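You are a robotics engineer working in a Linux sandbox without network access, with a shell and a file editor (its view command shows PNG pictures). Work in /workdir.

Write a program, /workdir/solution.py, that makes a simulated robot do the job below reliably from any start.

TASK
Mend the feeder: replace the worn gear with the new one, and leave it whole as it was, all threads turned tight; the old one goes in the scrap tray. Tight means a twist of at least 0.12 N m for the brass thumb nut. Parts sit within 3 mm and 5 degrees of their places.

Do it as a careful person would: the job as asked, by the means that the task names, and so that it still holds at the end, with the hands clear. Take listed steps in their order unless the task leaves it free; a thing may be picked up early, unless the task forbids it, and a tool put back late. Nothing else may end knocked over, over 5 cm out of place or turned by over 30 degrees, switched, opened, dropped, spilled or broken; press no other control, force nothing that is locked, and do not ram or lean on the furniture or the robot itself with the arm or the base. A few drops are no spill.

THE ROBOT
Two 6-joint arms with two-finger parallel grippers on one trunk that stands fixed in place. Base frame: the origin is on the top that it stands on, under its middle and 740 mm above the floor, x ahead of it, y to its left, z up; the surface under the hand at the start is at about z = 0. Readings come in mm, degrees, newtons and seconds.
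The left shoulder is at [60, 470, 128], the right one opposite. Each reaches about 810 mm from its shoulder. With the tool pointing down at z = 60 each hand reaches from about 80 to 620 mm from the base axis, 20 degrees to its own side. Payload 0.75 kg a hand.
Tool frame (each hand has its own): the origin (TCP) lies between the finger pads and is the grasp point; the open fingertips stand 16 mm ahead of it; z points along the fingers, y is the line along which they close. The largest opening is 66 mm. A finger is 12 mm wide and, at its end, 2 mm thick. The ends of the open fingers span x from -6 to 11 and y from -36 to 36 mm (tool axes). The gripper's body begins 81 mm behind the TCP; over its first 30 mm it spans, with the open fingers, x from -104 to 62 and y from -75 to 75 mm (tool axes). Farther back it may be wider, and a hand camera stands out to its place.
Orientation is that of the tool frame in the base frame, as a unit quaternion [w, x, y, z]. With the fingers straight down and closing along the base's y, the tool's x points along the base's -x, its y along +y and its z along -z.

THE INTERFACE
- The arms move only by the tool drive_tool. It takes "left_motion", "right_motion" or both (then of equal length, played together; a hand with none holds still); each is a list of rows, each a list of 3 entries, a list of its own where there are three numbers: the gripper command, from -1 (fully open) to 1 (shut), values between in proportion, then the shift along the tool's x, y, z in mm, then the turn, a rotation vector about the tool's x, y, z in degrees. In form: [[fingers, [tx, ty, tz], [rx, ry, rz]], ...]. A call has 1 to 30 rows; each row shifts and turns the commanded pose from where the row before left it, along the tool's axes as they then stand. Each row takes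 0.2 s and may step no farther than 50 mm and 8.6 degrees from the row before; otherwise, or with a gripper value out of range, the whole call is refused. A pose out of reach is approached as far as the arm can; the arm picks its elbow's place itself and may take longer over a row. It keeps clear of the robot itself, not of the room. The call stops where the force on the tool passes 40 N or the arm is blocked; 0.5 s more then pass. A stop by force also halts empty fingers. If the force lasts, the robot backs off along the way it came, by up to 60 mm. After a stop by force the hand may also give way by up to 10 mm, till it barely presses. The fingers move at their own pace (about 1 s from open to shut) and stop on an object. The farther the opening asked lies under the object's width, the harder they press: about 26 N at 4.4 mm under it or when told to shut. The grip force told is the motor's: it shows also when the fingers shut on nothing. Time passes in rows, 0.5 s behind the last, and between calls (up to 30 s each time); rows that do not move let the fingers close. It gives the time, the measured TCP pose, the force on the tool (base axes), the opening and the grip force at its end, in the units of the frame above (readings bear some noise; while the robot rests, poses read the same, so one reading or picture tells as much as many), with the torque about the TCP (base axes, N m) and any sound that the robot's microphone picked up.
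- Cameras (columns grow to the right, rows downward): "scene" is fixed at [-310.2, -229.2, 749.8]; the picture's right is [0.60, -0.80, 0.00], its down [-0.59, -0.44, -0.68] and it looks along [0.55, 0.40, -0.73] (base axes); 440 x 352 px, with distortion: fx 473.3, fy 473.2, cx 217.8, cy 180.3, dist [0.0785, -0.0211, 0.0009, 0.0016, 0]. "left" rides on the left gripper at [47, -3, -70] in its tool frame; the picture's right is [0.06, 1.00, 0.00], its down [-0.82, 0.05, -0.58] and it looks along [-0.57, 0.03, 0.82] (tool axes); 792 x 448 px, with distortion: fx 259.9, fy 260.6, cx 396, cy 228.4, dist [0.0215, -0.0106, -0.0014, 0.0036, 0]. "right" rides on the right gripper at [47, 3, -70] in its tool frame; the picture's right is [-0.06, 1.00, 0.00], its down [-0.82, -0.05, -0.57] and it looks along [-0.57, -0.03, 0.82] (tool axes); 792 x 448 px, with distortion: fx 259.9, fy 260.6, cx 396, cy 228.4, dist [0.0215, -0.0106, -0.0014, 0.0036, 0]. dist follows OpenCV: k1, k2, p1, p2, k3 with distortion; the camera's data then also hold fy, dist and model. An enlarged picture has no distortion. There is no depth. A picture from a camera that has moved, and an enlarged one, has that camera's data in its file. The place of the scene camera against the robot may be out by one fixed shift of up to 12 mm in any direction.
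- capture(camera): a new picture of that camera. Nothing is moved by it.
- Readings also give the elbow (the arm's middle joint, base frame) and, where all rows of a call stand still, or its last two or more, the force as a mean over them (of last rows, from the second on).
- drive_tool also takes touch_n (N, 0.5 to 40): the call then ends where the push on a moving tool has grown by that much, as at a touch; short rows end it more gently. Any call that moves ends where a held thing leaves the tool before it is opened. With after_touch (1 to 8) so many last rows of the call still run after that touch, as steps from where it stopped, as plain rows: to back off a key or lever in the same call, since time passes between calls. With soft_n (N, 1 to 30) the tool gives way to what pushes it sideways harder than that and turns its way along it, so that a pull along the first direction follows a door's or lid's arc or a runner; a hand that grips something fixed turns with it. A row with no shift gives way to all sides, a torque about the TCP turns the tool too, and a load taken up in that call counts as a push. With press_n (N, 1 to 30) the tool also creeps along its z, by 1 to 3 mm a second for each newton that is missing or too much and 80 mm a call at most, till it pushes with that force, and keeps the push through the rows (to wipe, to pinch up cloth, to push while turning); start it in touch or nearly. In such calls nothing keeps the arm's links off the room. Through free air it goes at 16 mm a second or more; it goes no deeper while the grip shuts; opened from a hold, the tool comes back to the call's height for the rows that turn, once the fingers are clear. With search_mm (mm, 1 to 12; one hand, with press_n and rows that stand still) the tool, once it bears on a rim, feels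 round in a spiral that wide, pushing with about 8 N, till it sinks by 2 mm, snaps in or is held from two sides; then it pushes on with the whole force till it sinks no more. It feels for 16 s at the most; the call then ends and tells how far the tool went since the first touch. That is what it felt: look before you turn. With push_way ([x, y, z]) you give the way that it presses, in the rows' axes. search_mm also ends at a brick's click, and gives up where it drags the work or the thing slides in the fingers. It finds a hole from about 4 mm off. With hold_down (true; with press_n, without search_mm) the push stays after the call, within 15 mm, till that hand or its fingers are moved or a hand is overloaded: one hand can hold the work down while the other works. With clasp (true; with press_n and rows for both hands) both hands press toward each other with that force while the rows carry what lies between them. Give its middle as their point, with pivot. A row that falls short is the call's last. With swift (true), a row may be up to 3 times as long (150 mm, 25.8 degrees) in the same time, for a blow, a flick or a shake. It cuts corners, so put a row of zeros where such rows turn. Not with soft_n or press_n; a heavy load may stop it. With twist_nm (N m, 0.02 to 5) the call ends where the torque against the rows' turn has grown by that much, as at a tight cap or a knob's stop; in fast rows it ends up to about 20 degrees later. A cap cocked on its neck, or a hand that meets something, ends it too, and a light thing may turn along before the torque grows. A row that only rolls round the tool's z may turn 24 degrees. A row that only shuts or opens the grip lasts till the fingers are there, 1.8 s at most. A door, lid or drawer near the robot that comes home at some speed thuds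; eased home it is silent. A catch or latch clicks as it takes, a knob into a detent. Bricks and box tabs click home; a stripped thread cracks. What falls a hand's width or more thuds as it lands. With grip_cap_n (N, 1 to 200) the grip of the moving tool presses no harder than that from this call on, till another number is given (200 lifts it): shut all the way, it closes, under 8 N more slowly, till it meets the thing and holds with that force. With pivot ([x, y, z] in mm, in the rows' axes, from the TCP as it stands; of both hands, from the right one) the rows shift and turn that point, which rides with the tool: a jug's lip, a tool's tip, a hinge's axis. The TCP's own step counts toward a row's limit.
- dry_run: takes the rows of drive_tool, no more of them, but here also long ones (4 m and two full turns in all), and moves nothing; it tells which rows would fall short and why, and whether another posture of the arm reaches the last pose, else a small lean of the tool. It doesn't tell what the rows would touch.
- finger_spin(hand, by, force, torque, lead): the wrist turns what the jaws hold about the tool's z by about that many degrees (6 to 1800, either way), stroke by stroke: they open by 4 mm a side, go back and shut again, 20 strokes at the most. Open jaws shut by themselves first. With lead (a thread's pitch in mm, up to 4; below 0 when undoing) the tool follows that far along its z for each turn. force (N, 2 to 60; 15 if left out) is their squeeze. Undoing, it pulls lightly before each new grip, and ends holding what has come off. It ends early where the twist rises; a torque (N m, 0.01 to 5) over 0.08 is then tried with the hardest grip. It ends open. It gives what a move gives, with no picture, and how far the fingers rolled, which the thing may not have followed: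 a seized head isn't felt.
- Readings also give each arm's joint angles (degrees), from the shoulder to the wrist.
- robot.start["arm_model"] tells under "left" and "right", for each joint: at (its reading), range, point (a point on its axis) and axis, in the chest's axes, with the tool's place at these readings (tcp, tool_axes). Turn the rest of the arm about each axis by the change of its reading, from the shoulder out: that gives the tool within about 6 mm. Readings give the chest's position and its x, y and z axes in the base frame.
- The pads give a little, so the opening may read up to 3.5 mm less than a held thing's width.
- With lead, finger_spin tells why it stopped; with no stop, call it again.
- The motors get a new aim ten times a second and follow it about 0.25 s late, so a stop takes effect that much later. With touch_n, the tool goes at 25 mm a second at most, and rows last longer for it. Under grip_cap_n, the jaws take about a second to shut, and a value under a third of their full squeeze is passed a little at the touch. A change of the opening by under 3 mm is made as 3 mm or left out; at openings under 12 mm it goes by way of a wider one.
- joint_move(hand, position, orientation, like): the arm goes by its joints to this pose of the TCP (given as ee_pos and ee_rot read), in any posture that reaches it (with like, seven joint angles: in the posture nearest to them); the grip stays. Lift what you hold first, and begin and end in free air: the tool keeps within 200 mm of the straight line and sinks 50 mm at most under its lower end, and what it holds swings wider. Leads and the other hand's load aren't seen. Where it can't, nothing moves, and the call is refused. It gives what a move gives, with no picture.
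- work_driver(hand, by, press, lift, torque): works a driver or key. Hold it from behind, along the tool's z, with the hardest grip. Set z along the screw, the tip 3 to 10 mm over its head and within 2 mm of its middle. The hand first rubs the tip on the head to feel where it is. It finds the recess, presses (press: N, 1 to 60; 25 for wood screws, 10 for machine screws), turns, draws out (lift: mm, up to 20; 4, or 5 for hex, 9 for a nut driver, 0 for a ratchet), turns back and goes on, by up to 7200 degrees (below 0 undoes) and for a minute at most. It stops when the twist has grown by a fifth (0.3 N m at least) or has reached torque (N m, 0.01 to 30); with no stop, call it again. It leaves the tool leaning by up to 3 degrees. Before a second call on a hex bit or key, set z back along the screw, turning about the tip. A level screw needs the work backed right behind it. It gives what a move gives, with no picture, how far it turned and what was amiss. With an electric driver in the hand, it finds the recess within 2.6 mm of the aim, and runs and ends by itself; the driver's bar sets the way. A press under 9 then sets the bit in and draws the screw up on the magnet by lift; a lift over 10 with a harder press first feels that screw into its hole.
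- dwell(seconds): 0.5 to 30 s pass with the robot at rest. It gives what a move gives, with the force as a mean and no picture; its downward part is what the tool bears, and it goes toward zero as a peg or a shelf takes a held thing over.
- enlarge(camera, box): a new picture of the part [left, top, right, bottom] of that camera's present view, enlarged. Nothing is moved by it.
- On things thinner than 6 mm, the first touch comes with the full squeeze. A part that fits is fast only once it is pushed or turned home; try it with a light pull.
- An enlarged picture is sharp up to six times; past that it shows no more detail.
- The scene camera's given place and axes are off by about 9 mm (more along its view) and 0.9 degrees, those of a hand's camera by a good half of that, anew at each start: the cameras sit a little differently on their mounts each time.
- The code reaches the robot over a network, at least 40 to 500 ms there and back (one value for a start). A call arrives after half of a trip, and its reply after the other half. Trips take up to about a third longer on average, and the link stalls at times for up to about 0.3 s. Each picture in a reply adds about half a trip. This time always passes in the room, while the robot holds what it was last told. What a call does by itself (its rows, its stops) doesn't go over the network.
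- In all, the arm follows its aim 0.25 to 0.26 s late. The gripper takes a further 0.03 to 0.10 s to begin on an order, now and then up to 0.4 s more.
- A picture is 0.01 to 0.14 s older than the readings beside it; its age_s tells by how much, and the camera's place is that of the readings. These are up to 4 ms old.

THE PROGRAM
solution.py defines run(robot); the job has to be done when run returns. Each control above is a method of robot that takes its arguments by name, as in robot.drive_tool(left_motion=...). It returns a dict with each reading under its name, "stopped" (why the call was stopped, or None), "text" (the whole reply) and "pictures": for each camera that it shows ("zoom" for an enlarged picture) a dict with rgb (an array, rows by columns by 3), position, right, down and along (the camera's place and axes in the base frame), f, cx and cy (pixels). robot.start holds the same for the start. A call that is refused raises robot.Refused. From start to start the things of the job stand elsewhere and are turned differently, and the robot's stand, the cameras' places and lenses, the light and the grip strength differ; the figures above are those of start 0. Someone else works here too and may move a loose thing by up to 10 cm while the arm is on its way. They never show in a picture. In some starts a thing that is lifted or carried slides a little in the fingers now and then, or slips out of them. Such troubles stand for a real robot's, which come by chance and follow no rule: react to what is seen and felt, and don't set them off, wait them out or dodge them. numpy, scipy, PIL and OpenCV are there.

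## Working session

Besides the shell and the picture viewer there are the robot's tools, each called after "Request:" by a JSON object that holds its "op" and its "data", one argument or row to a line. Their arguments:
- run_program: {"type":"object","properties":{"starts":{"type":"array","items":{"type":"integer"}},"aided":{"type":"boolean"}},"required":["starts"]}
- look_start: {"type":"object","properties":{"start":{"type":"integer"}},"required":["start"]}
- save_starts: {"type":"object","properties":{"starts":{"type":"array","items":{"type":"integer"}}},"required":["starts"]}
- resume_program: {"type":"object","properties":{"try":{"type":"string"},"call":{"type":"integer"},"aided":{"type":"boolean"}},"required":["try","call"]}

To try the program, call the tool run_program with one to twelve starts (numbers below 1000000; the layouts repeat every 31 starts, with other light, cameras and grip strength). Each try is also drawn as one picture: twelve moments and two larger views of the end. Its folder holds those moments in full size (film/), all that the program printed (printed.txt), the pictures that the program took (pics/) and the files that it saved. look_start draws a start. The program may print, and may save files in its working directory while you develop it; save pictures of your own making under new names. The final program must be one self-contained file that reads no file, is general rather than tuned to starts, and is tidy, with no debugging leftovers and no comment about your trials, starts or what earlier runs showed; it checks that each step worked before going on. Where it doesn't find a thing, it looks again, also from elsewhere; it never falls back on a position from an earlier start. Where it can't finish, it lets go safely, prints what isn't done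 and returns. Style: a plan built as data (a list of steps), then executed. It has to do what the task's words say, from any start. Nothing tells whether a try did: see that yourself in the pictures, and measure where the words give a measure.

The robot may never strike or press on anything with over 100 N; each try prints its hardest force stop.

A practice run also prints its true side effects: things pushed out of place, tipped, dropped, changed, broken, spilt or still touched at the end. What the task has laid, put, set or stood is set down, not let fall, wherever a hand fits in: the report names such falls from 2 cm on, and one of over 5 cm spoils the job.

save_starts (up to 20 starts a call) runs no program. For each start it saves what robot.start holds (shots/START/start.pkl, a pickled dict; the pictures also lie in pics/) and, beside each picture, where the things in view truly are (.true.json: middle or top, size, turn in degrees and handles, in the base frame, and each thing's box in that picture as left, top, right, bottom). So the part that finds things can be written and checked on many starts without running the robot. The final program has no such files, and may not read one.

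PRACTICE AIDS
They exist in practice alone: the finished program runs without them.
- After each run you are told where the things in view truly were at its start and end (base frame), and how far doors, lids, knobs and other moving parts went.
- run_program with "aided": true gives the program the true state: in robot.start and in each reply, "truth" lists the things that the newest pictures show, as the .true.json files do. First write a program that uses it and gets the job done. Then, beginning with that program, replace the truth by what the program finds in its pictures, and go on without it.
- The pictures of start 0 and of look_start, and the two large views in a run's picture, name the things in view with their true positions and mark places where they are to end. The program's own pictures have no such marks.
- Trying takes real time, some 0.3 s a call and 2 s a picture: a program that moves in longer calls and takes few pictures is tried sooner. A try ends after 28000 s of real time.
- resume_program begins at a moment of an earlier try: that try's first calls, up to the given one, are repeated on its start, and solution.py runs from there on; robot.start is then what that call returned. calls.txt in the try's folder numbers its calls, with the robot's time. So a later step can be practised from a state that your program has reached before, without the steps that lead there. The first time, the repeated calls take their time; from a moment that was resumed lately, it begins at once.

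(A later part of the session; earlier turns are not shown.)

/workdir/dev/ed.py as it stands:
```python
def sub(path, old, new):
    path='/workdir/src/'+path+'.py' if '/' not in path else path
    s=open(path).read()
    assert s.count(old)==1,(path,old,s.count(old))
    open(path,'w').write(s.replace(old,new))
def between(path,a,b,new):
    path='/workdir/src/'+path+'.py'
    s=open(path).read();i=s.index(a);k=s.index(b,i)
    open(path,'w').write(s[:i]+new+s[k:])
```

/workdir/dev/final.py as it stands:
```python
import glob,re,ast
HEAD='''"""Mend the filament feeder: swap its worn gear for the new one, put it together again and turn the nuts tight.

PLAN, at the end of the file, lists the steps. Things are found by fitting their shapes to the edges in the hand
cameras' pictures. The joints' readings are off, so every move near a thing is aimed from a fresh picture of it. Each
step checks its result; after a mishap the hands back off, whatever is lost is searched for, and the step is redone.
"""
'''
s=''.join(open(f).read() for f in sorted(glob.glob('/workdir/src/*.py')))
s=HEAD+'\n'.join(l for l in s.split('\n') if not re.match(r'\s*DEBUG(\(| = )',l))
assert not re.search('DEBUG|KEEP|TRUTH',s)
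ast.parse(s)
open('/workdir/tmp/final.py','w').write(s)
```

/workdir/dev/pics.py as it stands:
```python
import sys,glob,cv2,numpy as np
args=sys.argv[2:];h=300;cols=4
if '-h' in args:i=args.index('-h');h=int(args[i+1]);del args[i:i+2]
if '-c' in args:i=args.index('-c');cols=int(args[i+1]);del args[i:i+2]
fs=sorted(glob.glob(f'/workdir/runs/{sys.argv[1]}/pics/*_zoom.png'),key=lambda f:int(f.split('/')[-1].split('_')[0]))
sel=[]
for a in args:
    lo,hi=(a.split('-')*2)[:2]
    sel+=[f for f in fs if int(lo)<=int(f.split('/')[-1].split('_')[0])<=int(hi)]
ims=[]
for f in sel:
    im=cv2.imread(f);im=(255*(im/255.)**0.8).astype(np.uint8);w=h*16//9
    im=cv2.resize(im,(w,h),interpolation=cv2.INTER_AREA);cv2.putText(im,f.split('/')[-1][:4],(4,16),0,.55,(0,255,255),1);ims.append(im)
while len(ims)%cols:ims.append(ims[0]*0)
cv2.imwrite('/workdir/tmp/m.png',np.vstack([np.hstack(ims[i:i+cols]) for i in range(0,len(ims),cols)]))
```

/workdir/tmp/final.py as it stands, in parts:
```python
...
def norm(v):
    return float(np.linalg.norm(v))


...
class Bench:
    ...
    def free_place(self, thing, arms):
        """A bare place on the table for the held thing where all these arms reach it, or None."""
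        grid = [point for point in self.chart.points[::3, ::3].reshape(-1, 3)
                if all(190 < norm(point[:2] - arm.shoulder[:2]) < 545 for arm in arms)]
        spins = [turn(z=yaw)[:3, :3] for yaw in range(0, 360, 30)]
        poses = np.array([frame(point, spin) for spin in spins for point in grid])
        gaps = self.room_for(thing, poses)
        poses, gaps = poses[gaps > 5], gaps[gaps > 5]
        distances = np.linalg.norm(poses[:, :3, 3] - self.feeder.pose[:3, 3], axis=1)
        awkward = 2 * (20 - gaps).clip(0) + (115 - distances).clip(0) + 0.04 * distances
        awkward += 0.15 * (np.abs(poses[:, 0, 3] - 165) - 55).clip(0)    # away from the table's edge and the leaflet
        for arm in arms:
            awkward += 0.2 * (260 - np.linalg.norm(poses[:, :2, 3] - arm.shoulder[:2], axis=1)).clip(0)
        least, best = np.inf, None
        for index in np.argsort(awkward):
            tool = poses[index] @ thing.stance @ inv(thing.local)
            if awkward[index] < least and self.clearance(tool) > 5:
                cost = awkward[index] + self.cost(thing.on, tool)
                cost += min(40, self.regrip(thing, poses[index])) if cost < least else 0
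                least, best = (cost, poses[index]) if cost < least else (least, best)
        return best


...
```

View /workdir/tmp/m.png

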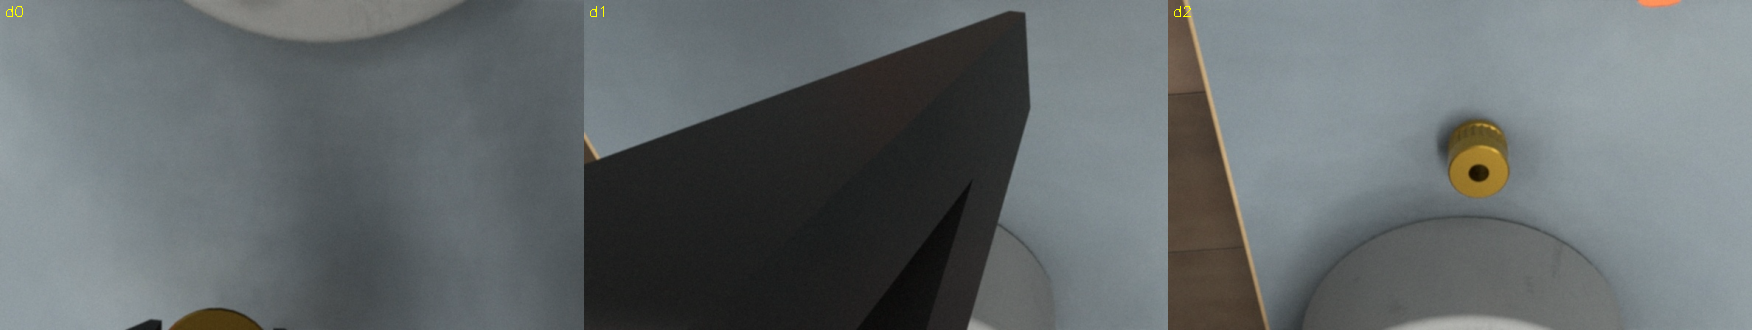

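```bash
cd /workdir; sed -n 1,212p src/d_arm.py; grep -n "^19[45][0-9]\|^196[0-2]" runs/064_start74/debug.txt | cut -c1-200; sed -n '750,762p' runs/064_start74/trace.txt | cut -c1-60; grep -n "19[56][0-9]\.[0-9] s" runs/064_start74/calls.txt
```

```text
# ---------------------------------------------------------------- one arm

JOINTS = [0, 1, 3, 4, 5, 6]          # the readings list a seventh joint that does not move
WIDEST = 66.0
EMPTY = 3.0                          # fingers that shut this far hold nothing
FINGERTIP = 16.1
FULL_GRIP = 200


class Trouble(Exception):
    """A step did not work out."""


class Unreachable(Trouble):
    """There is no way for an arm to a place."""


class Lost(Trouble):
    """A thing is not where it was thought to be."""

    def __init__(self, thing, how="is not to be seen"):
        super().__init__(f"the {thing.name} {how}")
        self.thing = thing


class Arm:
    """Kinematics and closed-loop motion. Poses are the tool's true ones, as far as the camera has told."""

    def __init__(self, robot, side):
        self.robot, self.side = robot, side
        self.sign = 1 if side == "left" else -1
        model = robot.start["arm_model"][side]
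        self.zero, self.stops, self.pivots, self.axes = (
            np.array(model[key], float)[JOINTS] for key in ("at", "range", "point", "axis"))
        self.axes = unit(self.axes)
        self.limits = self.stops + [4, -4]
        self.limits[2:5, 0], self.limits[3, 1] = (30, -100, 18), 100     # the elbow and the wrist stay bent one way
        self.chest = shift(*robot.start["chest position"])
        tool = Rotation.from_matrix(np.array(model["tool_axes"]).T).as_matrix()
        self.tool = frame(robot.start[side + "_ee_pos"] - self.chest[:3, 3], tool)
        self.shoulder = apply(self.chest, self.pivots[1])
        self.lens = View(robot.start["pictures"][side])
        self.camera = inv(self.chest @ self.tool) @ self.lens.pose       # in the tool's frame
        self.bias = np.zeros(6)                                          # true minus read joint angles
        self.bias_spread = np.array([1.0, 1.0, 1.5, 2.5, 2.5, 1.5])
        self.friction = np.array([0.1, 0.6, 0.4, 0.15, 0.15, 0.15])      # half width of the dead band at 400 mm
        self.slack = np.zeros(6)                                         # where the aim lies in that band
        self.sag = np.zeros(6)                                           # aim minus reading in the band's middle
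        self.asked, self.held, self.table_tint = WIDEST, None, np.zeros(2)
        self.read(robot.start)
        self.aim = self.joints.copy()

    def forward(self, joints):
        """The tool's pose at these joint angles, and its motion (mm, degrees) per degree of each."""
        T, axes, pivots = self.chest, [], []
        turns = Rotation.from_rotvec(self.axes * (joints - self.zero)[:, None], degrees=True).as_matrix()
        for axis, pivot, R in zip(self.axes, self.pivots, turns):
            axes.append(T[:3, :3] @ axis)
            pivots.append(apply(T, pivot))
            T = T @ frame(pivot - R @ pivot, R)
        T, axes = T @ self.tool, np.array(axes)
        return T, np.vstack([np.radians(np.cross(axes, T[:3, 3] - pivots)).T, axes.T])

    @staticmethod
    def gap(goal, pose):
        return np.r_[goal[:3, 3] - pose[:3, 3], rotvec(goal @ inv(pose))]

    def inverse(self, goal, joints):
        """Joint angles near the given ones that reach the goal, or None."""
        for _ in range(30):
            pose, jacobian = self.forward(joints)
            step = np.linalg.lstsq(jacobian, self.gap(goal, pose), rcond=None)[0]
            joints = joints + step * min(1, 25 / (np.abs(step[:5]).max() + 1e-9))
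            if np.abs(step).max() < 1e-2:
                return joints
        return None

    def posture(self, goal):
        """Joint angles within their ranges that reach the goal with the elbow up, or None."""
        way = goal[:3, 3] - self.shoulder
        joints = np.array([np.degrees(np.arctan2(-self.sign * way[1], way[0])), 15, 85, 0, 80, 0])
        joints[5] = -self.sign * heading(inv(self.forward(joints)[0]) @ goal)
        joints = self.inverse(goal, joints)
        if joints is None:
            return None
        joints[5] = wrap(joints[5])
        return joints if self.within(self.limits, joints) else None

    def within(self, limits, joints):
        return np.abs(np.clip(joints - self.bias, *limits.T) - (joints - self.bias)).max() < 1

    def read(self, reply):
        w, x, y, z = reply[self.side + "_ee_rot"]
        told = frame(reply[self.side + "_ee_pos"], Rotation.from_quat([x, y, z, w]).as_matrix())
        joints = np.array(reply[self.side + "_joint angles"])[JOINTS]
        pose, jacobian = self.forward(joints)
        self.joints = joints + np.linalg.lstsq(np.vstack([jacobian, np.eye(6)]),
                                               np.r_[self.gap(told, pose), np.zeros(6)], rcond=None)[0]
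        self.opening = reply[self.side + "_grip_width"]
        self.push = reply[self.side + "_force"][2]
        self.torque = told[:3, 2] @ reply[self.side + "_wrist_torque"]

    @property
    def pose(self):
        return self.forward(self.joints + self.bias)[0]

    @property
    def eye(self):
        return self.pose @ self.camera

    @property
    def load(self):
        """The shoulder's friction grows with the arm's extension."""
        return np.array([1, norm(self.pose[:2, 3] - self.shoulder[:2]) / 400, 1, 1, 1, 1])

    @property
    def play(self):
        return self.friction * self.load

    def above(self, goal, height, way=np.eye(3)[2]):
        """The goal raised by that height, or by as much of it as the arm reaches."""
        while height > 0 and self.posture(shift(*(height * way)) @ goal) is None:
            height -= 5
        return shift(*(max(0, height) * way)) @ goal

    def short_of(self, goal, distance):
        return self.above(goal, distance, -goal[:3, 2])

    def send(self, steps, aim, **options):
        """Play rows that end at this aim. Returns why the robot stopped early, if it did."""
        rows = [[1 - 2 * self.asked / WIDEST, step[:3], step[3:]] for step in np.round(steps, 4).tolist()]
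        joints = self.joints
        reply = self.robot.drive_tool(**{self.side + "_motion": rows}, **options)
        self.read(reply)
        self.slack = np.clip(self.slack + (aim - self.aim) - (self.joints - joints), -self.play, self.play)
        self.aim = aim.copy()
        if reply["stopped"]:
            DEBUG("    STOPPED", reply["stopped"], self.pose[:3, 3])
            self.aim, self.slack = self.joints.copy(), np.zeros(6)
        elif "out of reach" in reply["text"] and np.round(steps, 4).any():   # the remaining rows were not played
            self.aim, self.slack = self.joints + self.sag, np.zeros(6)
            raise Unreachable(f"a place is out of the {self.side} arm's reach")
        if self.held and self.opening < EMPTY:
            thing, self.held = self.held, None
            thing.put(None, thing.pose)
            raise Lost(thing, "slipped out of the fingers")
        return reply["stopped"]

    def drive(self, aims, **options):
        """Play joint aims, one a row where a row can go that far."""
        path, steps = [self.aim], []
        for aim in aims:
            last = path[-1]
            whole = twist(inv(self.forward(last)[0]) @ self.forward(aim)[0])
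            count = int(max(norm(whole[:3]) / 48, norm(whole[3:]) / 8.3)) + 1
            path += [last + (aim - last) * (k + 1) / count for k in range(count)]
        poses = [self.forward(aim)[0] for aim in path]
        steps = [twist(inv(a) @ b) for a, b in zip(poses, poses[1:])]
        for first in range(0, len(steps), 30):
            stopped = self.send(steps[first:first + 30], path[min(first + 30, len(steps))], **options)
            if stopped:
                return stopped
        return None

    def follow(self, path, **options):
        """Drive along read joint angles; each aim leads its joint by the friction's dead band."""
        aims, slack, previous, play = [], self.slack, self.joints, self.play
        for joints in path:
            change = joints - previous
            slack = slack + (np.sign(change) * play - slack) * (np.abs(change) / 0.12).clip(0, 1)
            aims.append(joints + (self.aim - self.joints) + (slack - self.slack))
            previous = joints
        return self.drive(aims, **options)

    def leg(self, joints, goal, speed):
        """Joint angles along the straight way to a goal, the wrist rolling whichever way round it can."""
        begin = self.forward(joints)[0]
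        way, change = goal[:3, 3] - begin[:3, 3], inv(begin) @ goal
        tilt = lean(change) * unit(np.cross([0, 0, 1], change[:3, 2]))
        nearest = heading(inv(turn(*tilt)) @ change)
        far = norm(way) > 50 or norm([*tilt, nearest]) > 10
        for spin in sorted([nearest, nearest - 360, nearest + 360], key=abs)[:3 if far else 1]:
            count, path = int(np.ceil(max(norm(way) / speed, norm([*tilt, spin]) / 7.5, 1))), [joints]
            for k in np.arange(1, count + 1) / count:
                path.append(self.inverse(shift(*(k * way)) @ begin @ turn(*(k * tilt)) @ turn(z=k * spin), path[-1]))
                if path[-1] is None or not self.within(self.stops, path[-1]):
                    break
            else:
                return path[1:]
        raise Unreachable(f"a place is out of the {self.side} arm's reach")

    def line(self, goals, speed):
        """Read joint angles along straight ways through the goals, at up to speed mm a row."""
        path = [self.joints + self.bias]
        for goal in goals:
            path += self.leg(path[-1], goal, speed)
        return [joints - self.bias for joints in path[1:]]

    def move(self, *goals, speed=30.0):
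        if self.follow(self.line(goals, speed)):
            raise Trouble(f"the {self.side} arm met something on its way")

    def rise(self, height, speed=6.0):
        self.move(shift(z=height) @ self.pose, speed=speed)

    def nod(self, depth):
        """Sink by the shoulder alone, which leaves the sticking joints of the wrist at rest."""
        drop = -self.forward(self.joints + self.bias)[1][2, 1]
        return self.follow([self.joints + [0, depth / drop, 0, 0, 0, 0]])

400:1940   room 12.79 #171
401:1940     route 22.70 5 [40.71 80.15 58.13]
402:1947     lower [39.44 81.27 20.15] 9.00
403:1948     lower [39.27 80.15 19.98] 15.50
404:1948   down new gear [34.46 72.02  1.84] 0.22
405:1962   identify new gear [ 0.  0.  0.  0.  0.  0. -0. -0. -0. -0. -0. -0.] [21.54 71.42  7.84] 0.00 #172
1056:1056 1951.2 s drive_tool
1057:1057 1953.0 s drive_tool
1058:1058 1960.1 s drive_tool
1059:1059 1961.7 s drive_tool
1060:1060 1961.9 s enlarge
1061:1061 1963.6 s drive_tool
1062:1062 1964.5 s drive_tool
1063:1063 1969.1 s drive_tool
```

```bash
cd /workdir; PYTHONPATH=dev python3 - <<'E'
from ed import *
sub('f_bench','''        for arm in arms:
            awkward += 0.2 *''','''        awkward += 0.6 * (110 - np.linalg.norm(poses[:, :2, 3], axis=1)).clip(0)          # and from the mast
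        for arm in arms:
            awkward += 0.2 *''')
sub('f_bench','''.clip(0)          # and from the mast''','''.clip(0)     # and from the mast''')
E
python3 dev/final.py; python3 dev/lint.py tmp/final.py; cp tmp/final.py solution.py; cp tmp/final.py tmp/final_065.py; rm -rf tmp/src_ctx13b; cp -r src tmp/src_ctx13b; diff tmp/final_062.py solution.py
```

```text
undefined names []
unused defs []
unused names ['_']
attrs set, never read []
attrs unknown ['Refused', 'drive_tool', 'enlarge']
long []
751c751
<             blocked = (np.abs(self.aim - self.joints - start) > 2 * self.play + 1.0).any()
---
>             blocked = self.push > 20 or (np.abs(self.aim - self.joints - start) > 2 * self.play + 1.0).any()
847c847
<         self.long = bool(leanings)      # it may lean on something; if it has no colour, all such poses are tried
---
>         self.long = bool(leanings)      # it often comes to lean on something
849c849,850
<                         for angle, step in TUMBLES for spin in range(0, period, step) if self.long and not colour]
---
>                         for angle, step in TUMBLES for spin in range(0, period or 1, step)
>                         if not colour and angle < rests[-1].angle]
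885,886c886,890
<         """The way in which it comes to lie if it is let go in this pose; it leaves a tall stance more easily."""
<         return min(self.stable, key=lambda rest: lean(pose @ inv(rest.pose)) * rest.height ** 2)
---
>         """The way in which it comes to lie if it is let go in this pose; it leaves a tall stance more easily.
> 
>         Near the balance it is not trusted to come upright."""
>         tilts = {rest: lean(pose @ inv(rest.pose)) + 2 * (rest.angle == 0) for rest in self.stable}
>         return min(tilts, key=lambda rest: tilts[rest] * rest.height ** 2)
1435c1439,1441
<         """Poses near which a long part may lean on something."""
---
>         """Poses near which a part may lean on something."""
>         if not thing.period:
>             return self.sightings(thing, thing.tumbles[:3]) + self.sightings_at_feeder(thing, thing.tumbles, PROPS, 45)
1485,1488c1491,1496
<         matches = [self.match(shot, thing, thing.spot, reach, rest, tilt, yaw, 3)
<                    for rest in thing.distinct for reach in (slack, slack / 3)]
<         matches += [self.match(shot, thing, thing.spot, slack / 2, rest, 12, yaw, 2) for rest in thing.tumbles]
<         score, most, pose = max(matches, key=lambda match: (match[0] > 0.55, match[1]))
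---
>         matches = [self.match(shot, thing, thing.spot + [0, 0, rise], slack / part, rest, tilt, yaw, 3)
>                    for rest in thing.distinct for part, rise in ((1, 0), (3, 0), (2, BOARD_HEIGHT))]
>         tumbled = [self.match(shot, thing, thing.spot, slack / 2, rest, 12, yaw, 2) for rest in thing.tumbles]
>         plain = max(length for _, length, _ in matches)         # a round part leans only if that fits much better
>         matches += [match for match in tumbled if thing.long or match[0] > 0.75 and match[1] > 1.4 * plain]
>         score, most, pose = max(matches, key=lambda fit: (not self.mistaken(thing, fit[2]), fit[0] > 0.55, fit[1]))
1519c1527
<         thing.board = shot.board_beside(thing)
---
>         thing.board = Shot.of(arm, [thing.spot], thing.radius + 25).board_beside(thing)
1591a1600
>         awkward += 0.6 * (110 - np.linalg.norm(poses[:, :2, 3], axis=1)).clip(0)     # and from the mast
```

Request:
{"op": "run_program", "data": {
  "starts": [121,122,123,124,125,126,127,128,129,130,131,132]
}}

```text
start 121: the program ran to its end; ended at 704 s after 474 calls; force stops 0; side effects: none; picture: runs/065_start121/film.png
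truly, at the start (base frame, mm): filament feeder middle [135.0, -25.0, 46.0], turned 126.0 degrees; new gear middle [102.0, -168.0, 16.0], turned -164.0 degrees; idler lever middle [134.0, -8.0, 68.0], turned 126.0 degrees; feeder cover middle [135.0, -25.0, 89.0], turned 126.0 degrees; brass thumb nut middle [156.0, -54.0, 93.0], turned 126.0 degrees; brass thumb nut middle [115.0, 3.0, 93.0], turned 126.0 degrees; spares board middle [126.0, -229.0, 8.0], turned 74.0 degrees; scrap tray middle [16.0, 193.0, 11.0], turned 77.0 degrees
truly, at the end (base frame, mm): filament feeder middle [133.0, -25.0, 46.0], turned 122.0 degrees; new gear middle [133.0, -25.0, 65.0], turned 133.0 degrees; idler lever middle [-24.0, 93.0, 10.0], turned -91.0 degrees; brass thumb nut middle [48.0, -122.0, 7.0], turned -16.0 degrees; brass thumb nut middle [136.0, 98.0, 7.0], turned -65.0 degrees; worn gear middle [14.0, 193.0, 11.0], turned 174.0 degrees; scrap tray top [16.0, 193.0, 4.0], turned 77.0 degrees; spares board middle [126.0, -229.0, 8.0], turned 74.0 degrees; scrap tray middle [16.0, 193.0, 11.0], turned 77.0 degrees
Trouble: the lever is not to be seen.
Trouble: a place is out of the left arm's reach.
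Trouble: a place is out of the left arm's reach.
Trouble: a place is out of the left arm's reach.
Trouble: a place is out of the left arm's reach.
Trouble: a place is out of the left arm's reach.
Not done: fit lever; fit cover; start_nut first nut; screw_down first nut; start_nut second nut; screw_down second nut; straighten cover; withdraw

start 122: the program ran to its end; ended at 915 s after 622 calls; force stops 0; side effects: none; picture: runs/065_start122/film.png
truly, at the start (base frame, mm): filament feeder middle [222.0, 121.0, 46.0], turned -103.0 degrees; new gear middle [165.0, 236.0, 16.0], turned 12.0 degrees; idler lever middle [210.0, 108.0, 68.0], turned -103.0 degrees; feeder cover middle [222.0, 121.0, 89.0], turned -103.0 degrees; brass thumb nut middle [230.0, 155.0, 93.0], turned -103.0 degrees; brass thumb nut middle [214.0, 86.0, 93.0], turned -103.0 degrees; scrap tray top [170.0, -75.0, 4.0], turned -78.0 degrees; feeder leaflet middle [422.0, 128.0, 133.0], turned -96.0 degrees; scrap tray middle [170.0, -75.0, 11.0], turned -78.0 degrees; spares board middle [189.0, 319.0, 8.0], turned -67.0 degrees
truly, at the end (base frame, mm): filament feeder middle [216.0, 123.0, 46.0], turned -105.0 degrees; idler lever middle [204.0, 112.0, 68.0], turned -105.0 degrees; feeder cover middle [216.0, 124.0, 89.0], turned -105.0 degrees; brass thumb nut middle [225.0, 157.0, 93.0], turned 22.0 degrees; brass thumb nut middle [207.0, 90.0, 93.0], turned -28.0 degrees; worn gear middle [171.0, -73.0, 11.0], turned -167.0 degrees; scrap tray top [171.0, -75.0, 4.0], turned -78.0 degrees; spares board middle [189.0, 319.0, 8.0], turned -67.0 degrees; feeder leaflet middle [422.0, 128.0, 133.0], turned -96.0 degrees; scrap tray middle [171.0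, -75.0, 11.0], turned -78.0 degrees
The feeder is mended.

start 123: the program ran to its end; ended at 1538 s after 811 calls; force stops 0; side effects: none; picture: runs/065_start123/film.png
truly, at the start (base frame, mm): filament feeder middle [183.0, -72.0, 46.0], turned -103.0 degrees; new gear middle [134.0, 273.0, 16.0], turned -66.0 degrees; idler lever middle [171.0, -84.0, 68.0], turned -103.0 degrees; feeder cover middle [183.0, -72.0, 89.0], turned -103.0 degrees; brass thumb nut middle [191.0, -38.0, 93.0], turned -103.0 degrees; brass thumb nut middle [175.0, -106.0, 93.0], turned -103.0 degrees; worn gear middle [183.0, -72.0, 65.0], turned -103.0 degrees; feeder leaflet middle [401.0, -66.0, 133.0], turned -87.0 degrees; scrap tray middle [122.0, -228.0, 11.0], turned -53.0 degrees
truly, at the end (base frame, mm): filament feeder middle [183.0, -74.0, 46.0], turned -105.0 degrees; new gear middle [183.0, -74.0, 65.0], turned -25.0 degrees; idler lever middle [170.0, -86.0, 68.0], turned -106.0 degrees; feeder cover middle [183.0, -74.0, 89.0], turned -105.0 degrees; brass thumb nut middle [192.0, -40.0, 93.0], turned -11.0 degrees; brass thumb nut middle [174.0, -108.0, 93.0], turned -14.0 degrees; worn gear middle [119.0, -231.0, 11.0], turned -172.0 degrees; scrap tray top [122.0, -227.0, 4.0], turned -53.0 degrees; scrap tray middle [122.0, -227.0, 11.0], turned -53.0 degrees; spares board middle [137.0, 196.0, 8.0], turned -69.0 degrees; feeder leaflet middle [401.0, -66.0, 133.0], turned -87.0 degrees
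Trouble: the lever is not to be seen.
Trouble: the lever slipped out of the fingers.
Trouble: the lever slipped out of the fingers.
The feeder is mended.

start 124: the program ran to its end; ended at 635 s after 381 calls; force stops 7, the hardest at 63 N; side effects: feeder cover is still touched; picture: runs/065_start124/film.png
truly, at the start (base frame, mm): filament feeder middle [137.0, 63.0, 46.0], turned -133.0 degrees; new gear middle [195.0, 219.0, 7.0], turned -144.0 degrees; idler lever middle [120.0, 58.0, 68.0], turned -133.0 degrees; feeder cover middle [137.0, 63.0, 89.0], turned -133.0 degrees; brass thumb nut middle [161.0, 88.0, 93.0], turned -133.0 degrees; brass thumb nut middle [113.0, 37.0, 93.0], turned -133.0 degrees; scrap tray top [149.0, -116.0, 4.0], turned -88.0 degrees; feeder leaflet middle [392.0, 122.0, 133.0], turned -108.0 degrees; scrap tray middle [149.0, -116.0, 11.0], turned -88.0 degrees; spares board middle [77.0, 272.0, 8.0], turned -100.0 degrees
truly, at the end (base frame, mm): filament feeder middle [191.0, 399.0, 221.0], turned -14.0 degrees; idler lever middle [207.0, 385.0, 240.0], turned -13.0 degrees; feeder cover middle [198.0, 405.0, 278.0], turned 1.0 degrees; brass thumb nut middle [166.0, 404.0, 279.0], turned -123.0 degrees; brass thumb nut middle [210.0, 252.0, 7.0], turned -8.0 degrees; worn gear middle [194.0, 398.0, 240.0], turned -13.0 degrees; scrap tray top [149.0, -116.0, 4.0], turned -88.0 degrees; spares board middle [77.0, 272.0, 8.0], turned -100.0 degrees; feeder leaflet middle [392.0, 122.0, 133.0], turned -108.0 degrees; scrap tray middle [149.0, -116.0, 11.0], turned -88.0 degrees
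Trouble: the second nut slipped out of the fingers.
Trouble: the second nut slipped out of the fingers.
Trouble: the left arm met something on its way.
Trouble: the left arm met something on its way.
Trouble: the left arm met something on its way.
Trouble: the left arm met something on its way.
Trouble: the left arm met something on its way.
Trouble: the left arm met something on its way.
Trouble: the left arm met something on its way.
Not done: set_aside second nut; set_aside cover; set_aside lever; scrap worn gear; fit new gear; fit lever; fit cover; start_nut first nut; screw_down first nut; start_nut second nut; screw_down second nut; straighten cover; withdraw

start 125: the program ran to its end; ended at 1268 s after 840 calls; force stops 0; side effects: none; picture: runs/065_start125/film.png
truly, at the start (base frame, mm): filament feeder middle [132.0, -17.0, 46.0], turned -110.0 degrees; new gear middle [99.0, 177.0, 16.0], turned -93.0 degrees; idler lever middle [118.0, -28.0, 68.0], turned -110.0 degrees; feeder cover middle [132.0, -17.0, 89.0], turned -110.0 degrees; brass thumb nut middle [144.0, 16.0, 93.0], turned -110.0 degrees; brass thumb nut middle [119.0, -50.0, 93.0], turned -110.0 degrees; worn gear middle [132.0, -17.0, 65.0], turned -110.0 degrees; scrap tray top [40.0, -172.0, 4.0], turned -102.0 degrees; feeder leaflet middle [322.0, 67.0, 133.0], turned -89.0 degrees; scrap tray middle [40.0, -172.0, 11.0], turned -102.0 degrees
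truly, at the end (base frame, mm): filament feeder middle [128.0, -13.0, 46.0], turned -111.0 degrees; new gear middle [128.0, -13.0, 65.0], turned -31.0 degrees; idler lever middle [114.0, -24.0, 68.0], turned -111.0 degrees; feeder cover middle [128.0, -13.0, 89.0], turned -111.0 degrees; brass thumb nut middle [140.0, 20.0, 93.0], turned -11.0 degrees; brass thumb nut middle [115.0, -45.0, 93.0], turned -42.0 degrees; worn gear middle [33.0, -176.0, 11.0], turned 19.0 degrees; scrap tray top [34.0, -174.0, 4.0], turned -102.0 degrees; spares board middle [81.0, 224.0, 8.0], turned -64.0 degrees; scrap tray middle [34.0, -174.0, 11.0], turned -102.0 degrees; feeder leaflet middle [322.0, 67.0, 133.0], turned -89.0 degrees
Trouble: the worn gear is not to be seen.
Trouble: the first nut slipped out of the fingers.
The feeder is mended.

start 126: the program ran to its end; ended at 1005 s after 723 calls; force stops 0; side effects: none; picture: runs/065_start126/film.png
truly, at the start (base frame, mm): filament feeder middle [161.0, -2.0, 46.0], turned -58.0 degrees; new gear middle [136.0, 284.0, 16.0], turned 71.0 degrees; idler lever middle [162.0, -20.0, 68.0], turned -58.0 degrees; feeder cover middle [161.0, -2.0, 89.0], turned -58.0 degrees; brass thumb nut middle [143.0, 28.0, 93.0], turned -58.0 degrees; brass thumb nut middle [180.0, -32.0, 93.0], turned -58.0 degrees; feeder leaflet middle [396.0, -93.0, 133.0], turned -84.0 degrees; scrap tray middle [177.0, -254.0, 11.0], turned -76.0 degrees; spares board middle [94.0, 239.0, 8.0], turned -59.0 degrees
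truly, at the end (base frame, mm): filament feeder middle [158.0, -2.0, 46.0], turned -71.0 degrees; idler lever middle [154.0, -19.0, 68.0], turned -71.0 degrees; feeder cover middle [158.0, -2.0, 89.0], turned -71.0 degrees; brass thumb nut middle [146.0, 31.0, 93.0], turned 130.0 degrees; brass thumb nut middle [169.0, -36.0, 93.0], turned -18.0 degrees; worn gear middle [172.0, -254.0, 11.0], turned -16.0 degrees; scrap tray top [172.0, -252.0, 4.0], turned -76.0 degrees; scrap tray middle [172.0, -252.0, 11.0], turned -76.0 degrees; spares board middle [94.0, 239.0, 8.0], turned -59.0 degrees; feeder leaflet middle [396.0, -93.0, 133.0], turned -84.0 degrees
The feeder is mended.

start 127: the program ran to its end; ended at 1030 s after 622 calls; force stops 0; side effects: none; picture: runs/065_start127/film.png
truly, at the start (base frame, mm): filament feeder middle [214.0, 43.0, 46.0], turned -59.0 degrees; new gear middle [121.0, 252.0, 16.0], turned -144.0 degrees; idler lever middle [214.0, 26.0, 68.0], turned -59.0 degrees; feeder cover middle [214.0, 43.0, 89.0], turned -59.0 degrees; brass thumb nut middle [196.0, 73.0, 93.0], turned -59.0 degrees; brass thumb nut middle [232.0, 13.0, 93.0], turned -59.0 degrees; worn gear middle [214.0, 43.0, 65.0], turned -59.0 degrees; scrap tray top [132.0, -117.0, 4.0], turned -70.0 degrees; feeder leaflet middle [415.0, 99.0, 133.0], turned -94.0 degrees; spares board middle [157.0, 272.0, 8.0], turned -118.0 degrees; scrap tray middle [132.0, -117.0, 11.0], turned -70.0 degrees
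truly, at the end (base frame, mm): filament feeder middle [211.0, 51.0, 46.0], turned -62.0 degrees; new gear middle [211.0, 50.0, 65.0], turned 151.0 degrees; idler lever middle [211.0, 33.0, 68.0], turned -61.0 degrees; feeder cover middle [211.0, 50.0, 89.0], turned -62.0 degrees; brass thumb nut middle [195.0, 81.0, 93.0], turned 36.0 degrees; brass thumb nut middle [228.0, 20.0, 93.0], turned 30.0 degrees; worn gear middle [133.0, -120.0, 11.0], turned -9.0 degrees; scrap tray top [132.0, -117.0, 4.0], turned -70.0 degrees; spares board middle [157.0, 272.0, 8.0], turned -118.0 degrees; scrap tray middle [132.0, -117.0, 11.0], turned -70.0 degrees; feeder leaflet middle [415.0, 99.0, 133.0], turned -94.0 degrees
The feeder is mended.

start 128: the program ran to its end; ended at 1100 s after 645 calls; force stops 0; side effects: none; picture: runs/065_start128/film.png
truly, at the start (base frame, mm): filament feeder middle [181.0, 58.0, 46.0], turned -91.0 degrees; new gear middle [153.0, 305.0, 7.0], turned 96.0 degrees; idler lever middle [171.0, 43.0, 68.0], turned -91.0 degrees; feeder cover middle [181.0, 58.0, 89.0], turned -91.0 degrees; brass thumb nut middle [181.0, 93.0, 93.0], turned -91.0 degrees; brass thumb nut middle [180.0, 23.0, 93.0], turned -91.0 degrees; worn gear middle [181.0, 58.0, 65.0], turned -91.0 degrees; scrap tray top [120.0, -111.0, 4.0], turned -72.0 degrees; feeder leaflet middle [370.0, 30.0, 133.0], turned -88.0 degrees; scrap tray middle [120.0, -111.0, 11.0], turned -72.0 degrees; spares board middle [53.0, 221.0, 8.0], turned -98.0 degrees
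truly, at the end (base frame, mm): filament feeder middle [178.0, 67.0, 46.0], turned -91.0 degrees; new gear middle [178.0, 67.0, 65.0], turned 157.0 degrees; idler lever middle [169.0, 53.0, 68.0], turned -92.0 degrees; feeder cover middle [178.0, 68.0, 89.0], turned -91.0 degrees; brass thumb nut middle [179.0, 102.0, 93.0], turned -20.0 degrees; brass thumb nut middle [177.0, 32.0, 93.0], turned 4.0 degrees; worn gear middle [117.0, -111.0, 11.0], turned -11.0 degrees; scrap tray top [120.0, -110.0, 4.0], turned -72.0 degrees; spares board middle [53.0, 221.0, 8.0], turned -98.0 degrees; scrap tray middle [120.0, -110.0, 11.0], turned -72.0 degrees
The feeder is mended.

start 129: the program ran to its end; ended at 1173 s after 729 calls; force stops 0; side effects: none; picture: runs/065_start129/film.png
truly, at the start (base frame, mm): filament feeder middle [158.0, 22.0, 46.0], turned -63.0 degrees; new gear middle [71.0, 311.0, 16.0], turned 65.0 degrees; idler lever middle [157.0, 4.0, 68.0], turned -63.0 degrees; feeder cover middle [158.0, 22.0, 89.0], turned -63.0 degrees; brass thumb nut middle [142.0, 53.0, 93.0], turned -63.0 degrees; brass thumb nut middle [174.0, -9.0, 93.0], turned -63.0 degrees; worn gear middle [158.0, 22.0, 65.0], turned -63.0 degrees; scrap tray top [129.0, -185.0, 4.0], turned -77.0 degrees; feeder leaflet middle [375.0, 157.0, 133.0], turned -100.0 degrees; scrap tray middle [129.0, -185.0, 11.0], turned -77.0 degrees; spares board middle [119.0, 231.0, 8.0], turned -103.0 degrees
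truly, at the end (base frame, mm): filament feeder middle [157.0, 18.0, 46.0], turned -65.0 degrees; new gear middle [157.0, 18.0, 65.0], turned 3.0 degrees; idler lever middle [155.0, 1.0, 68.0], turned -64.0 degrees; feeder cover middle [157.0, 18.0, 89.0], turned -65.0 degrees; brass thumb nut middle [142.0, 50.0, 93.0], turned -140.0 degrees; brass thumb nut middle [172.0, -14.0, 93.0], turned 76.0 degrees; worn gear middle [129.0, -188.0, 11.0], turned -12.0 degrees; scrap tray top [129.0, -185.0, 4.0], turned -77.0 degrees; spares board middle [119.0, 231.0, 8.0], turned -103.0 degrees; scrap tray middle [129.0, -185.0, 11.0], turned -77.0 degrees; feeder leaflet middle [375.0, 157.0, 133.0], turned -100.0 degrees
Trouble: the second nut slipped out of the fingers.
Trouble: the second nut slipped out of the fingers.
Trouble: the first nut slipped out of the fingers.
The feeder is mended.

start 130: the program ran to its end; ended at 972 s after 678 calls; force stops 0; side effects: none; picture: runs/065_start130/film.png
truly, at the start (base frame, mm): filament feeder middle [190.0, 70.0, 46.0], turned -162.0 degrees; new gear middle [157.0, 228.0, 16.0], turned -54.0 degrees; idler lever middle [173.0, 74.0, 68.0], turned -162.0 degrees; feeder cover middle [190.0, 70.0, 89.0], turned -162.0 degrees; brass thumb nut middle [224.0, 81.0, 93.0], turned -162.0 degrees; brass thumb nut middle [157.0, 59.0, 93.0], turned -162.0 degrees; scrap tray top [125.0, -131.0, 4.0], turned -70.0 degrees; feeder leaflet middle [395.0, 31.0, 133.0], turned -89.0 degrees; spares board middle [141.0, 267.0, 8.0], turned -112.0 degrees; scrap tray middle [125.0, -131.0, 11.0], turned -70.0 degrees
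truly, at the end (base frame, mm): filament feeder middle [185.0, 72.0, 46.0], turned -157.0 degrees; new gear middle [185.0, 72.0, 65.0], turned -64.0 degrees; idler lever middle [167.0, 75.0, 68.0], turned -157.0 degrees; feeder cover middle [185.0, 73.0, 89.0], turned -157.0 degrees; brass thumb nut middle [217.0, 86.0, 93.0], turned -58.0 degrees; brass thumb nut middle [152.0, 59.0, 93.0], turned -84.0 degrees; worn gear middle [126.0, -136.0, 11.0], turned 171.0 degrees; scrap tray top [125.0, -131.0, 4.0], turned -70.0 degrees; spares board middle [141.0, 267.0, 8.0], turned -112.0 degrees; scrap tray middle [125.0, -131.0, 11.0], turned -70.0 degrees
The feeder is mended.

start 131: the program ran to its end; ended at 1276 s after 757 calls; force stops 0; side effects: none; picture: runs/065_start131/film.png
truly, at the start (base frame, mm): filament feeder middle [144.0, -11.0, 46.0], turned 106.0 degrees; new gear middle [132.0, -181.0, 16.0], turned 99.0 degrees; idler lever middle [149.0, 5.0, 68.0], turned 106.0 degrees; feeder cover middle [144.0, -11.0, 89.0], turned 106.0 degrees; brass thumb nut middle [154.0, -45.0, 93.0], turned 106.0 degrees; brass thumb nut middle [135.0, 22.0, 93.0], turned 106.0 degrees; scrap tray top [43.0, 197.0, 4.0], turned 65.0 degrees; spares board middle [95.0, -223.0, 8.0], turned 110.0 degrees; scrap tray middle [43.0, 197.0, 11.0], turned 65.0 degrees
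truly, at the end (base frame, mm): filament feeder middle [142.0, -15.0, 46.0], turned 97.0 degrees; idler lever middle [149.0, 1.0, 68.0], turned 96.0 degrees; feeder cover middle [142.0, -15.0, 89.0], turned 97.0 degrees; brass thumb nut middle [146.0, -50.0, 93.0], turned -159.0 degrees; brass thumb nut middle [138.0, 20.0, 93.0], turned 145.0 degrees; worn gear middle [46.0, 200.0, 11.0], turned 6.0 degrees; scrap tray top [43.0, 197.0, 4.0], turned 65.0 degrees; spares board middle [95.0, -223.0, 8.0], turned 110.0 degrees; scrap tray middle [43.0, 197.0, 11.0], turned 65.0 degrees
The feeder is mended.

start 132: the program ran to its end; ended at 1046 s after 716 calls; force stops 0; side effects: none; picture: runs/065_start132/film.png
truly, at the start (base frame, mm): filament feeder middle [169.0, -20.0, 46.0], turned 135.0 degrees; new gear middle [74.0, -184.0, 16.0], turned -79.0 degrees; idler lever middle [165.0, -4.0, 68.0], turned 135.0 degrees; feeder cover middle [169.0, -20.0, 89.0], turned 135.0 degrees; brass thumb nut middle [194.0, -45.0, 93.0], turned 135.0 degrees; brass thumb nut middle [144.0, 4.0, 93.0], turned 135.0 degrees; worn gear middle [169.0, -20.0, 65.0], turned 135.0 degrees; scrap tray top [22.0, 164.0, 4.0], turned 115.0 degrees; spares board middle [38.0, -225.0, 8.0], turned 66.0 degrees; scrap tray middle [22.0, 164.0, 11.0], turned 115.0 degrees
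truly, at the end (base frame, mm): filament feeder middle [167.0, -27.0, 46.0], turned 126.0 degrees; new gear middle [167.0, -28.0, 65.0], turned -134.0 degrees; idler lever middle [166.0, -10.0, 68.0], turned 126.0 degrees; feeder cover middle [167.0, -28.0, 89.0], turned 126.0 degrees; brass thumb nut middle [188.0, -56.0, 93.0], turned -135.0 degrees; brass thumb nut middle [146.0, 1.0, 93.0], turned -171.0 degrees; worn gear middle [23.0, 166.0, 11.0], turned 176.0 degrees; scrap tray top [22.0, 163.0, 4.0], turned 115.0 degrees; spares board middle [38.0, -225.0, 8.0], turned 66.0 degrees; scrap tray middle [22.0, 163.0, 11.0], turned 115.0 degrees
The feeder is mended.
```

```bash
cd /workdir; ls runs/065_start124/pics | grep png | awk -F_ '{print $1}' | sort -n | tr '\n' ' '; echo; sed -n '190,381p' runs/065_start124/calls.txt | awk '{printf "%s:%s:%s ", $1,$2,substr($4,1,2)}'
```

```text
000 000 000 008 018 028 030 033 037 039 042 046 049 053 056 060 063 064 068 070 073 087 095 101 107 117 130 137 142 148 159 166 174 182 189 194 202 207 215 220 227 241 242 247 249 250 261 264 266 269 277 283 289 294 301 307 315 316 324 325 329 332 334 343 345 348 351 353 355 359 362 366 369 371 374 375 378 380 381 384 387 395 397 398 403 404 419 420 
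190:276.3:dr 191:277.3:dr 192:278.3:dr 193:279.9:dr 194:280.8:dr 195:282.4:dr 196:282.5:en 197:283.9:dr 198:284.9:dr 199:285.9:dr 200:286.9:dr 201:287.9:dr 202:288.9:dr 203:290.2:dr 204:291.8:dr 205:292.6:dr 206:293.4:dr 207:294.2:dr 208:295.0:dr 209:295.1:en 210:295.3:en 211:296.8:dr 212:297.8:dr 213:299.0:dr 214:299.1:en 215:306.1:dr 216:306.1:en 217:306.5:en 218:308.4:dr 219:309.4:dr 220:310.2:dr 221:310.9:dr 222:311.7:dr 223:312.5:dr 224:313.5:dr 225:314.5:dr 226:316.1:dr 227:316.2:en 228:317.5:dr 229:323.3:dr 230:323.4:en 231:325.6:dr 232:325.6:en 233:326.8:dr 234:328.2:dr 235:328.3:en 236:329.8:dr 237:330.8:dr 238:331.8:dr 239:334.9:dr 240:335.9:dr 241:339.1:dr 242:339.2:en 243:340.6:dr 244:341.6:dr 245:345.0:dr 246:346.0:dr 247:349.1:dr 248:349.2:en 249:350.7:dr 250:353.8:dr 251:354.8:dr 252:358.0:dr 253:358.1:en 254:359.5:dr 255:362.7:dr 256:363.6:dr 257:366.8:dr 258:366.9:en 259:368.4:dr 260:369.4:dr 261:372.6:dr 262:373.5:dr 263:376.7:dr 264:376.8:en 265:378.2:dr 266:379.2:dr 267:382.4:dr 268:383.4:dr 269:386.5:dr 270:386.6:en 271:388.1:dr 272:389.1:dr 273:392.2:dr 274:393.0:dr 275:393.8:dr 276:394.6:dr 277:394.7:en 278:394.9:en 279:396.3:dr 280:397.3:dr 281:398.9:dr 282:399.9:dr 283:402.3:dr 284:403.1:dr 285:408.9:dr 286:408.9:en 287:409.6:en 288:411.2:dr 289:416.7:dr 290:416.7:en 291:418.9:dr 292:419.9:dr 293:420.0:en 294:421.8:dr 295:421.8:en 296:423.2:dr 297:425.4:dr 298:426.2:dr 299:427.2:dr 300:429.6:dr 301:430.3:dr 302:434.7:dr 303:436.1:dr 304:436.1:en 305:438.6:dr 306:438.6:en 307:441.3:dr 308:441.4:en 309:444.6:dr 310:447.4:dr 311:447.5:en 312:449.9:dr 313:450.0:en 314:452.7:dr 315:452.8:en 316:486.0:dr 317:490.0:dr 318:490.1:en 319:498.3:dr 320:502.2:dr 321:502.3:en 322:510.4:dr 323:513.6:dr 324:513.7:en 325:520.3:dr 326:523.3:dr 327:523.4:en 328:528.9:dr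 329:529.0:en 330:536.1:dr 331:539.8:dr 332:539.9:en 333:540.8:en 334:550.2:dr 335:550.2:en 336:560.2:dr 337:560.3:en 338:560.9:en 339:564.3:dr 340:567.4:dr 341:567.4:en 342:569.6:dr 343:569.6:en 344:570.9:dr 345:572.3:dr 346:573.3:dr 347:574.3:dr 348:575.3:dr 349:576.3:dr 350:577.5:dr 351:577.6:en 352:581.6:dr 353:581.8:en 354:582.4:en 355:585.9:dr 356:588.3:dr 357:589.1:dr 358:591.6:dr 359:591.6:en 360:592.4:en 361:596.8:dr 362:599.2:dr 363:600.0:dr 364:602.6:dr 365:605.1:dr 366:605.9:dr 367:608.6:dr 368:611.0:dr 369:611.8:dr 370:614.6:dr 371:617.0:dr 372:618.0:dr 373:620.5:dr 374:620.5:en 375:621.0:en 376:624.6:dr 377:627.0:dr 378:629.9:dr 379:632.5:dr 380:633.3:dr 381:634.9:dr 
```

View /workdir/runs/065_start124/film.png

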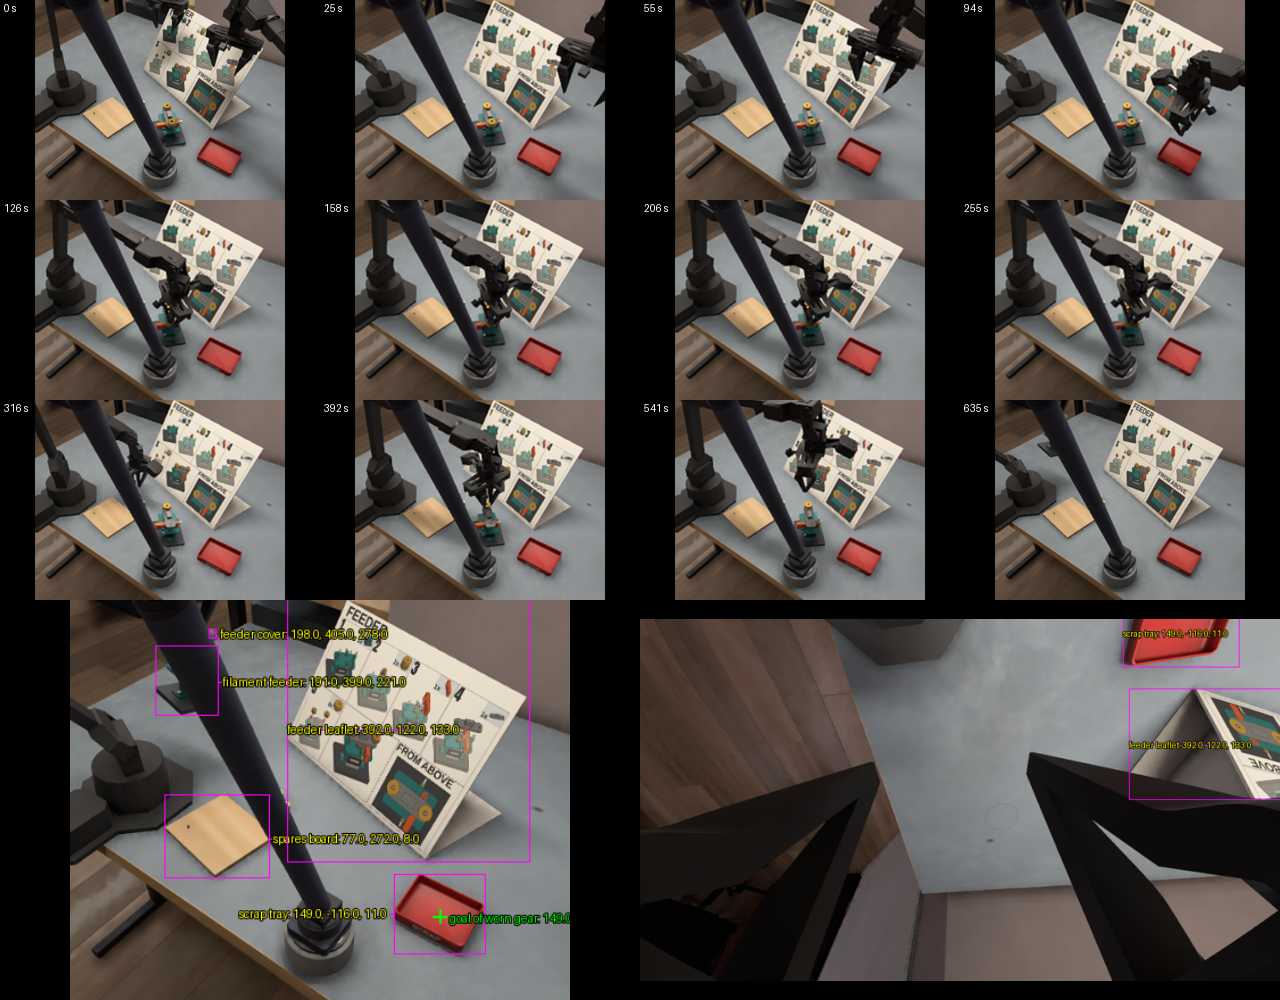

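```bash
cd /workdir; python3 dev/pics.py 065_start124 301-334 359-420 -c 6 -h 180
```

```text
(no output)
```

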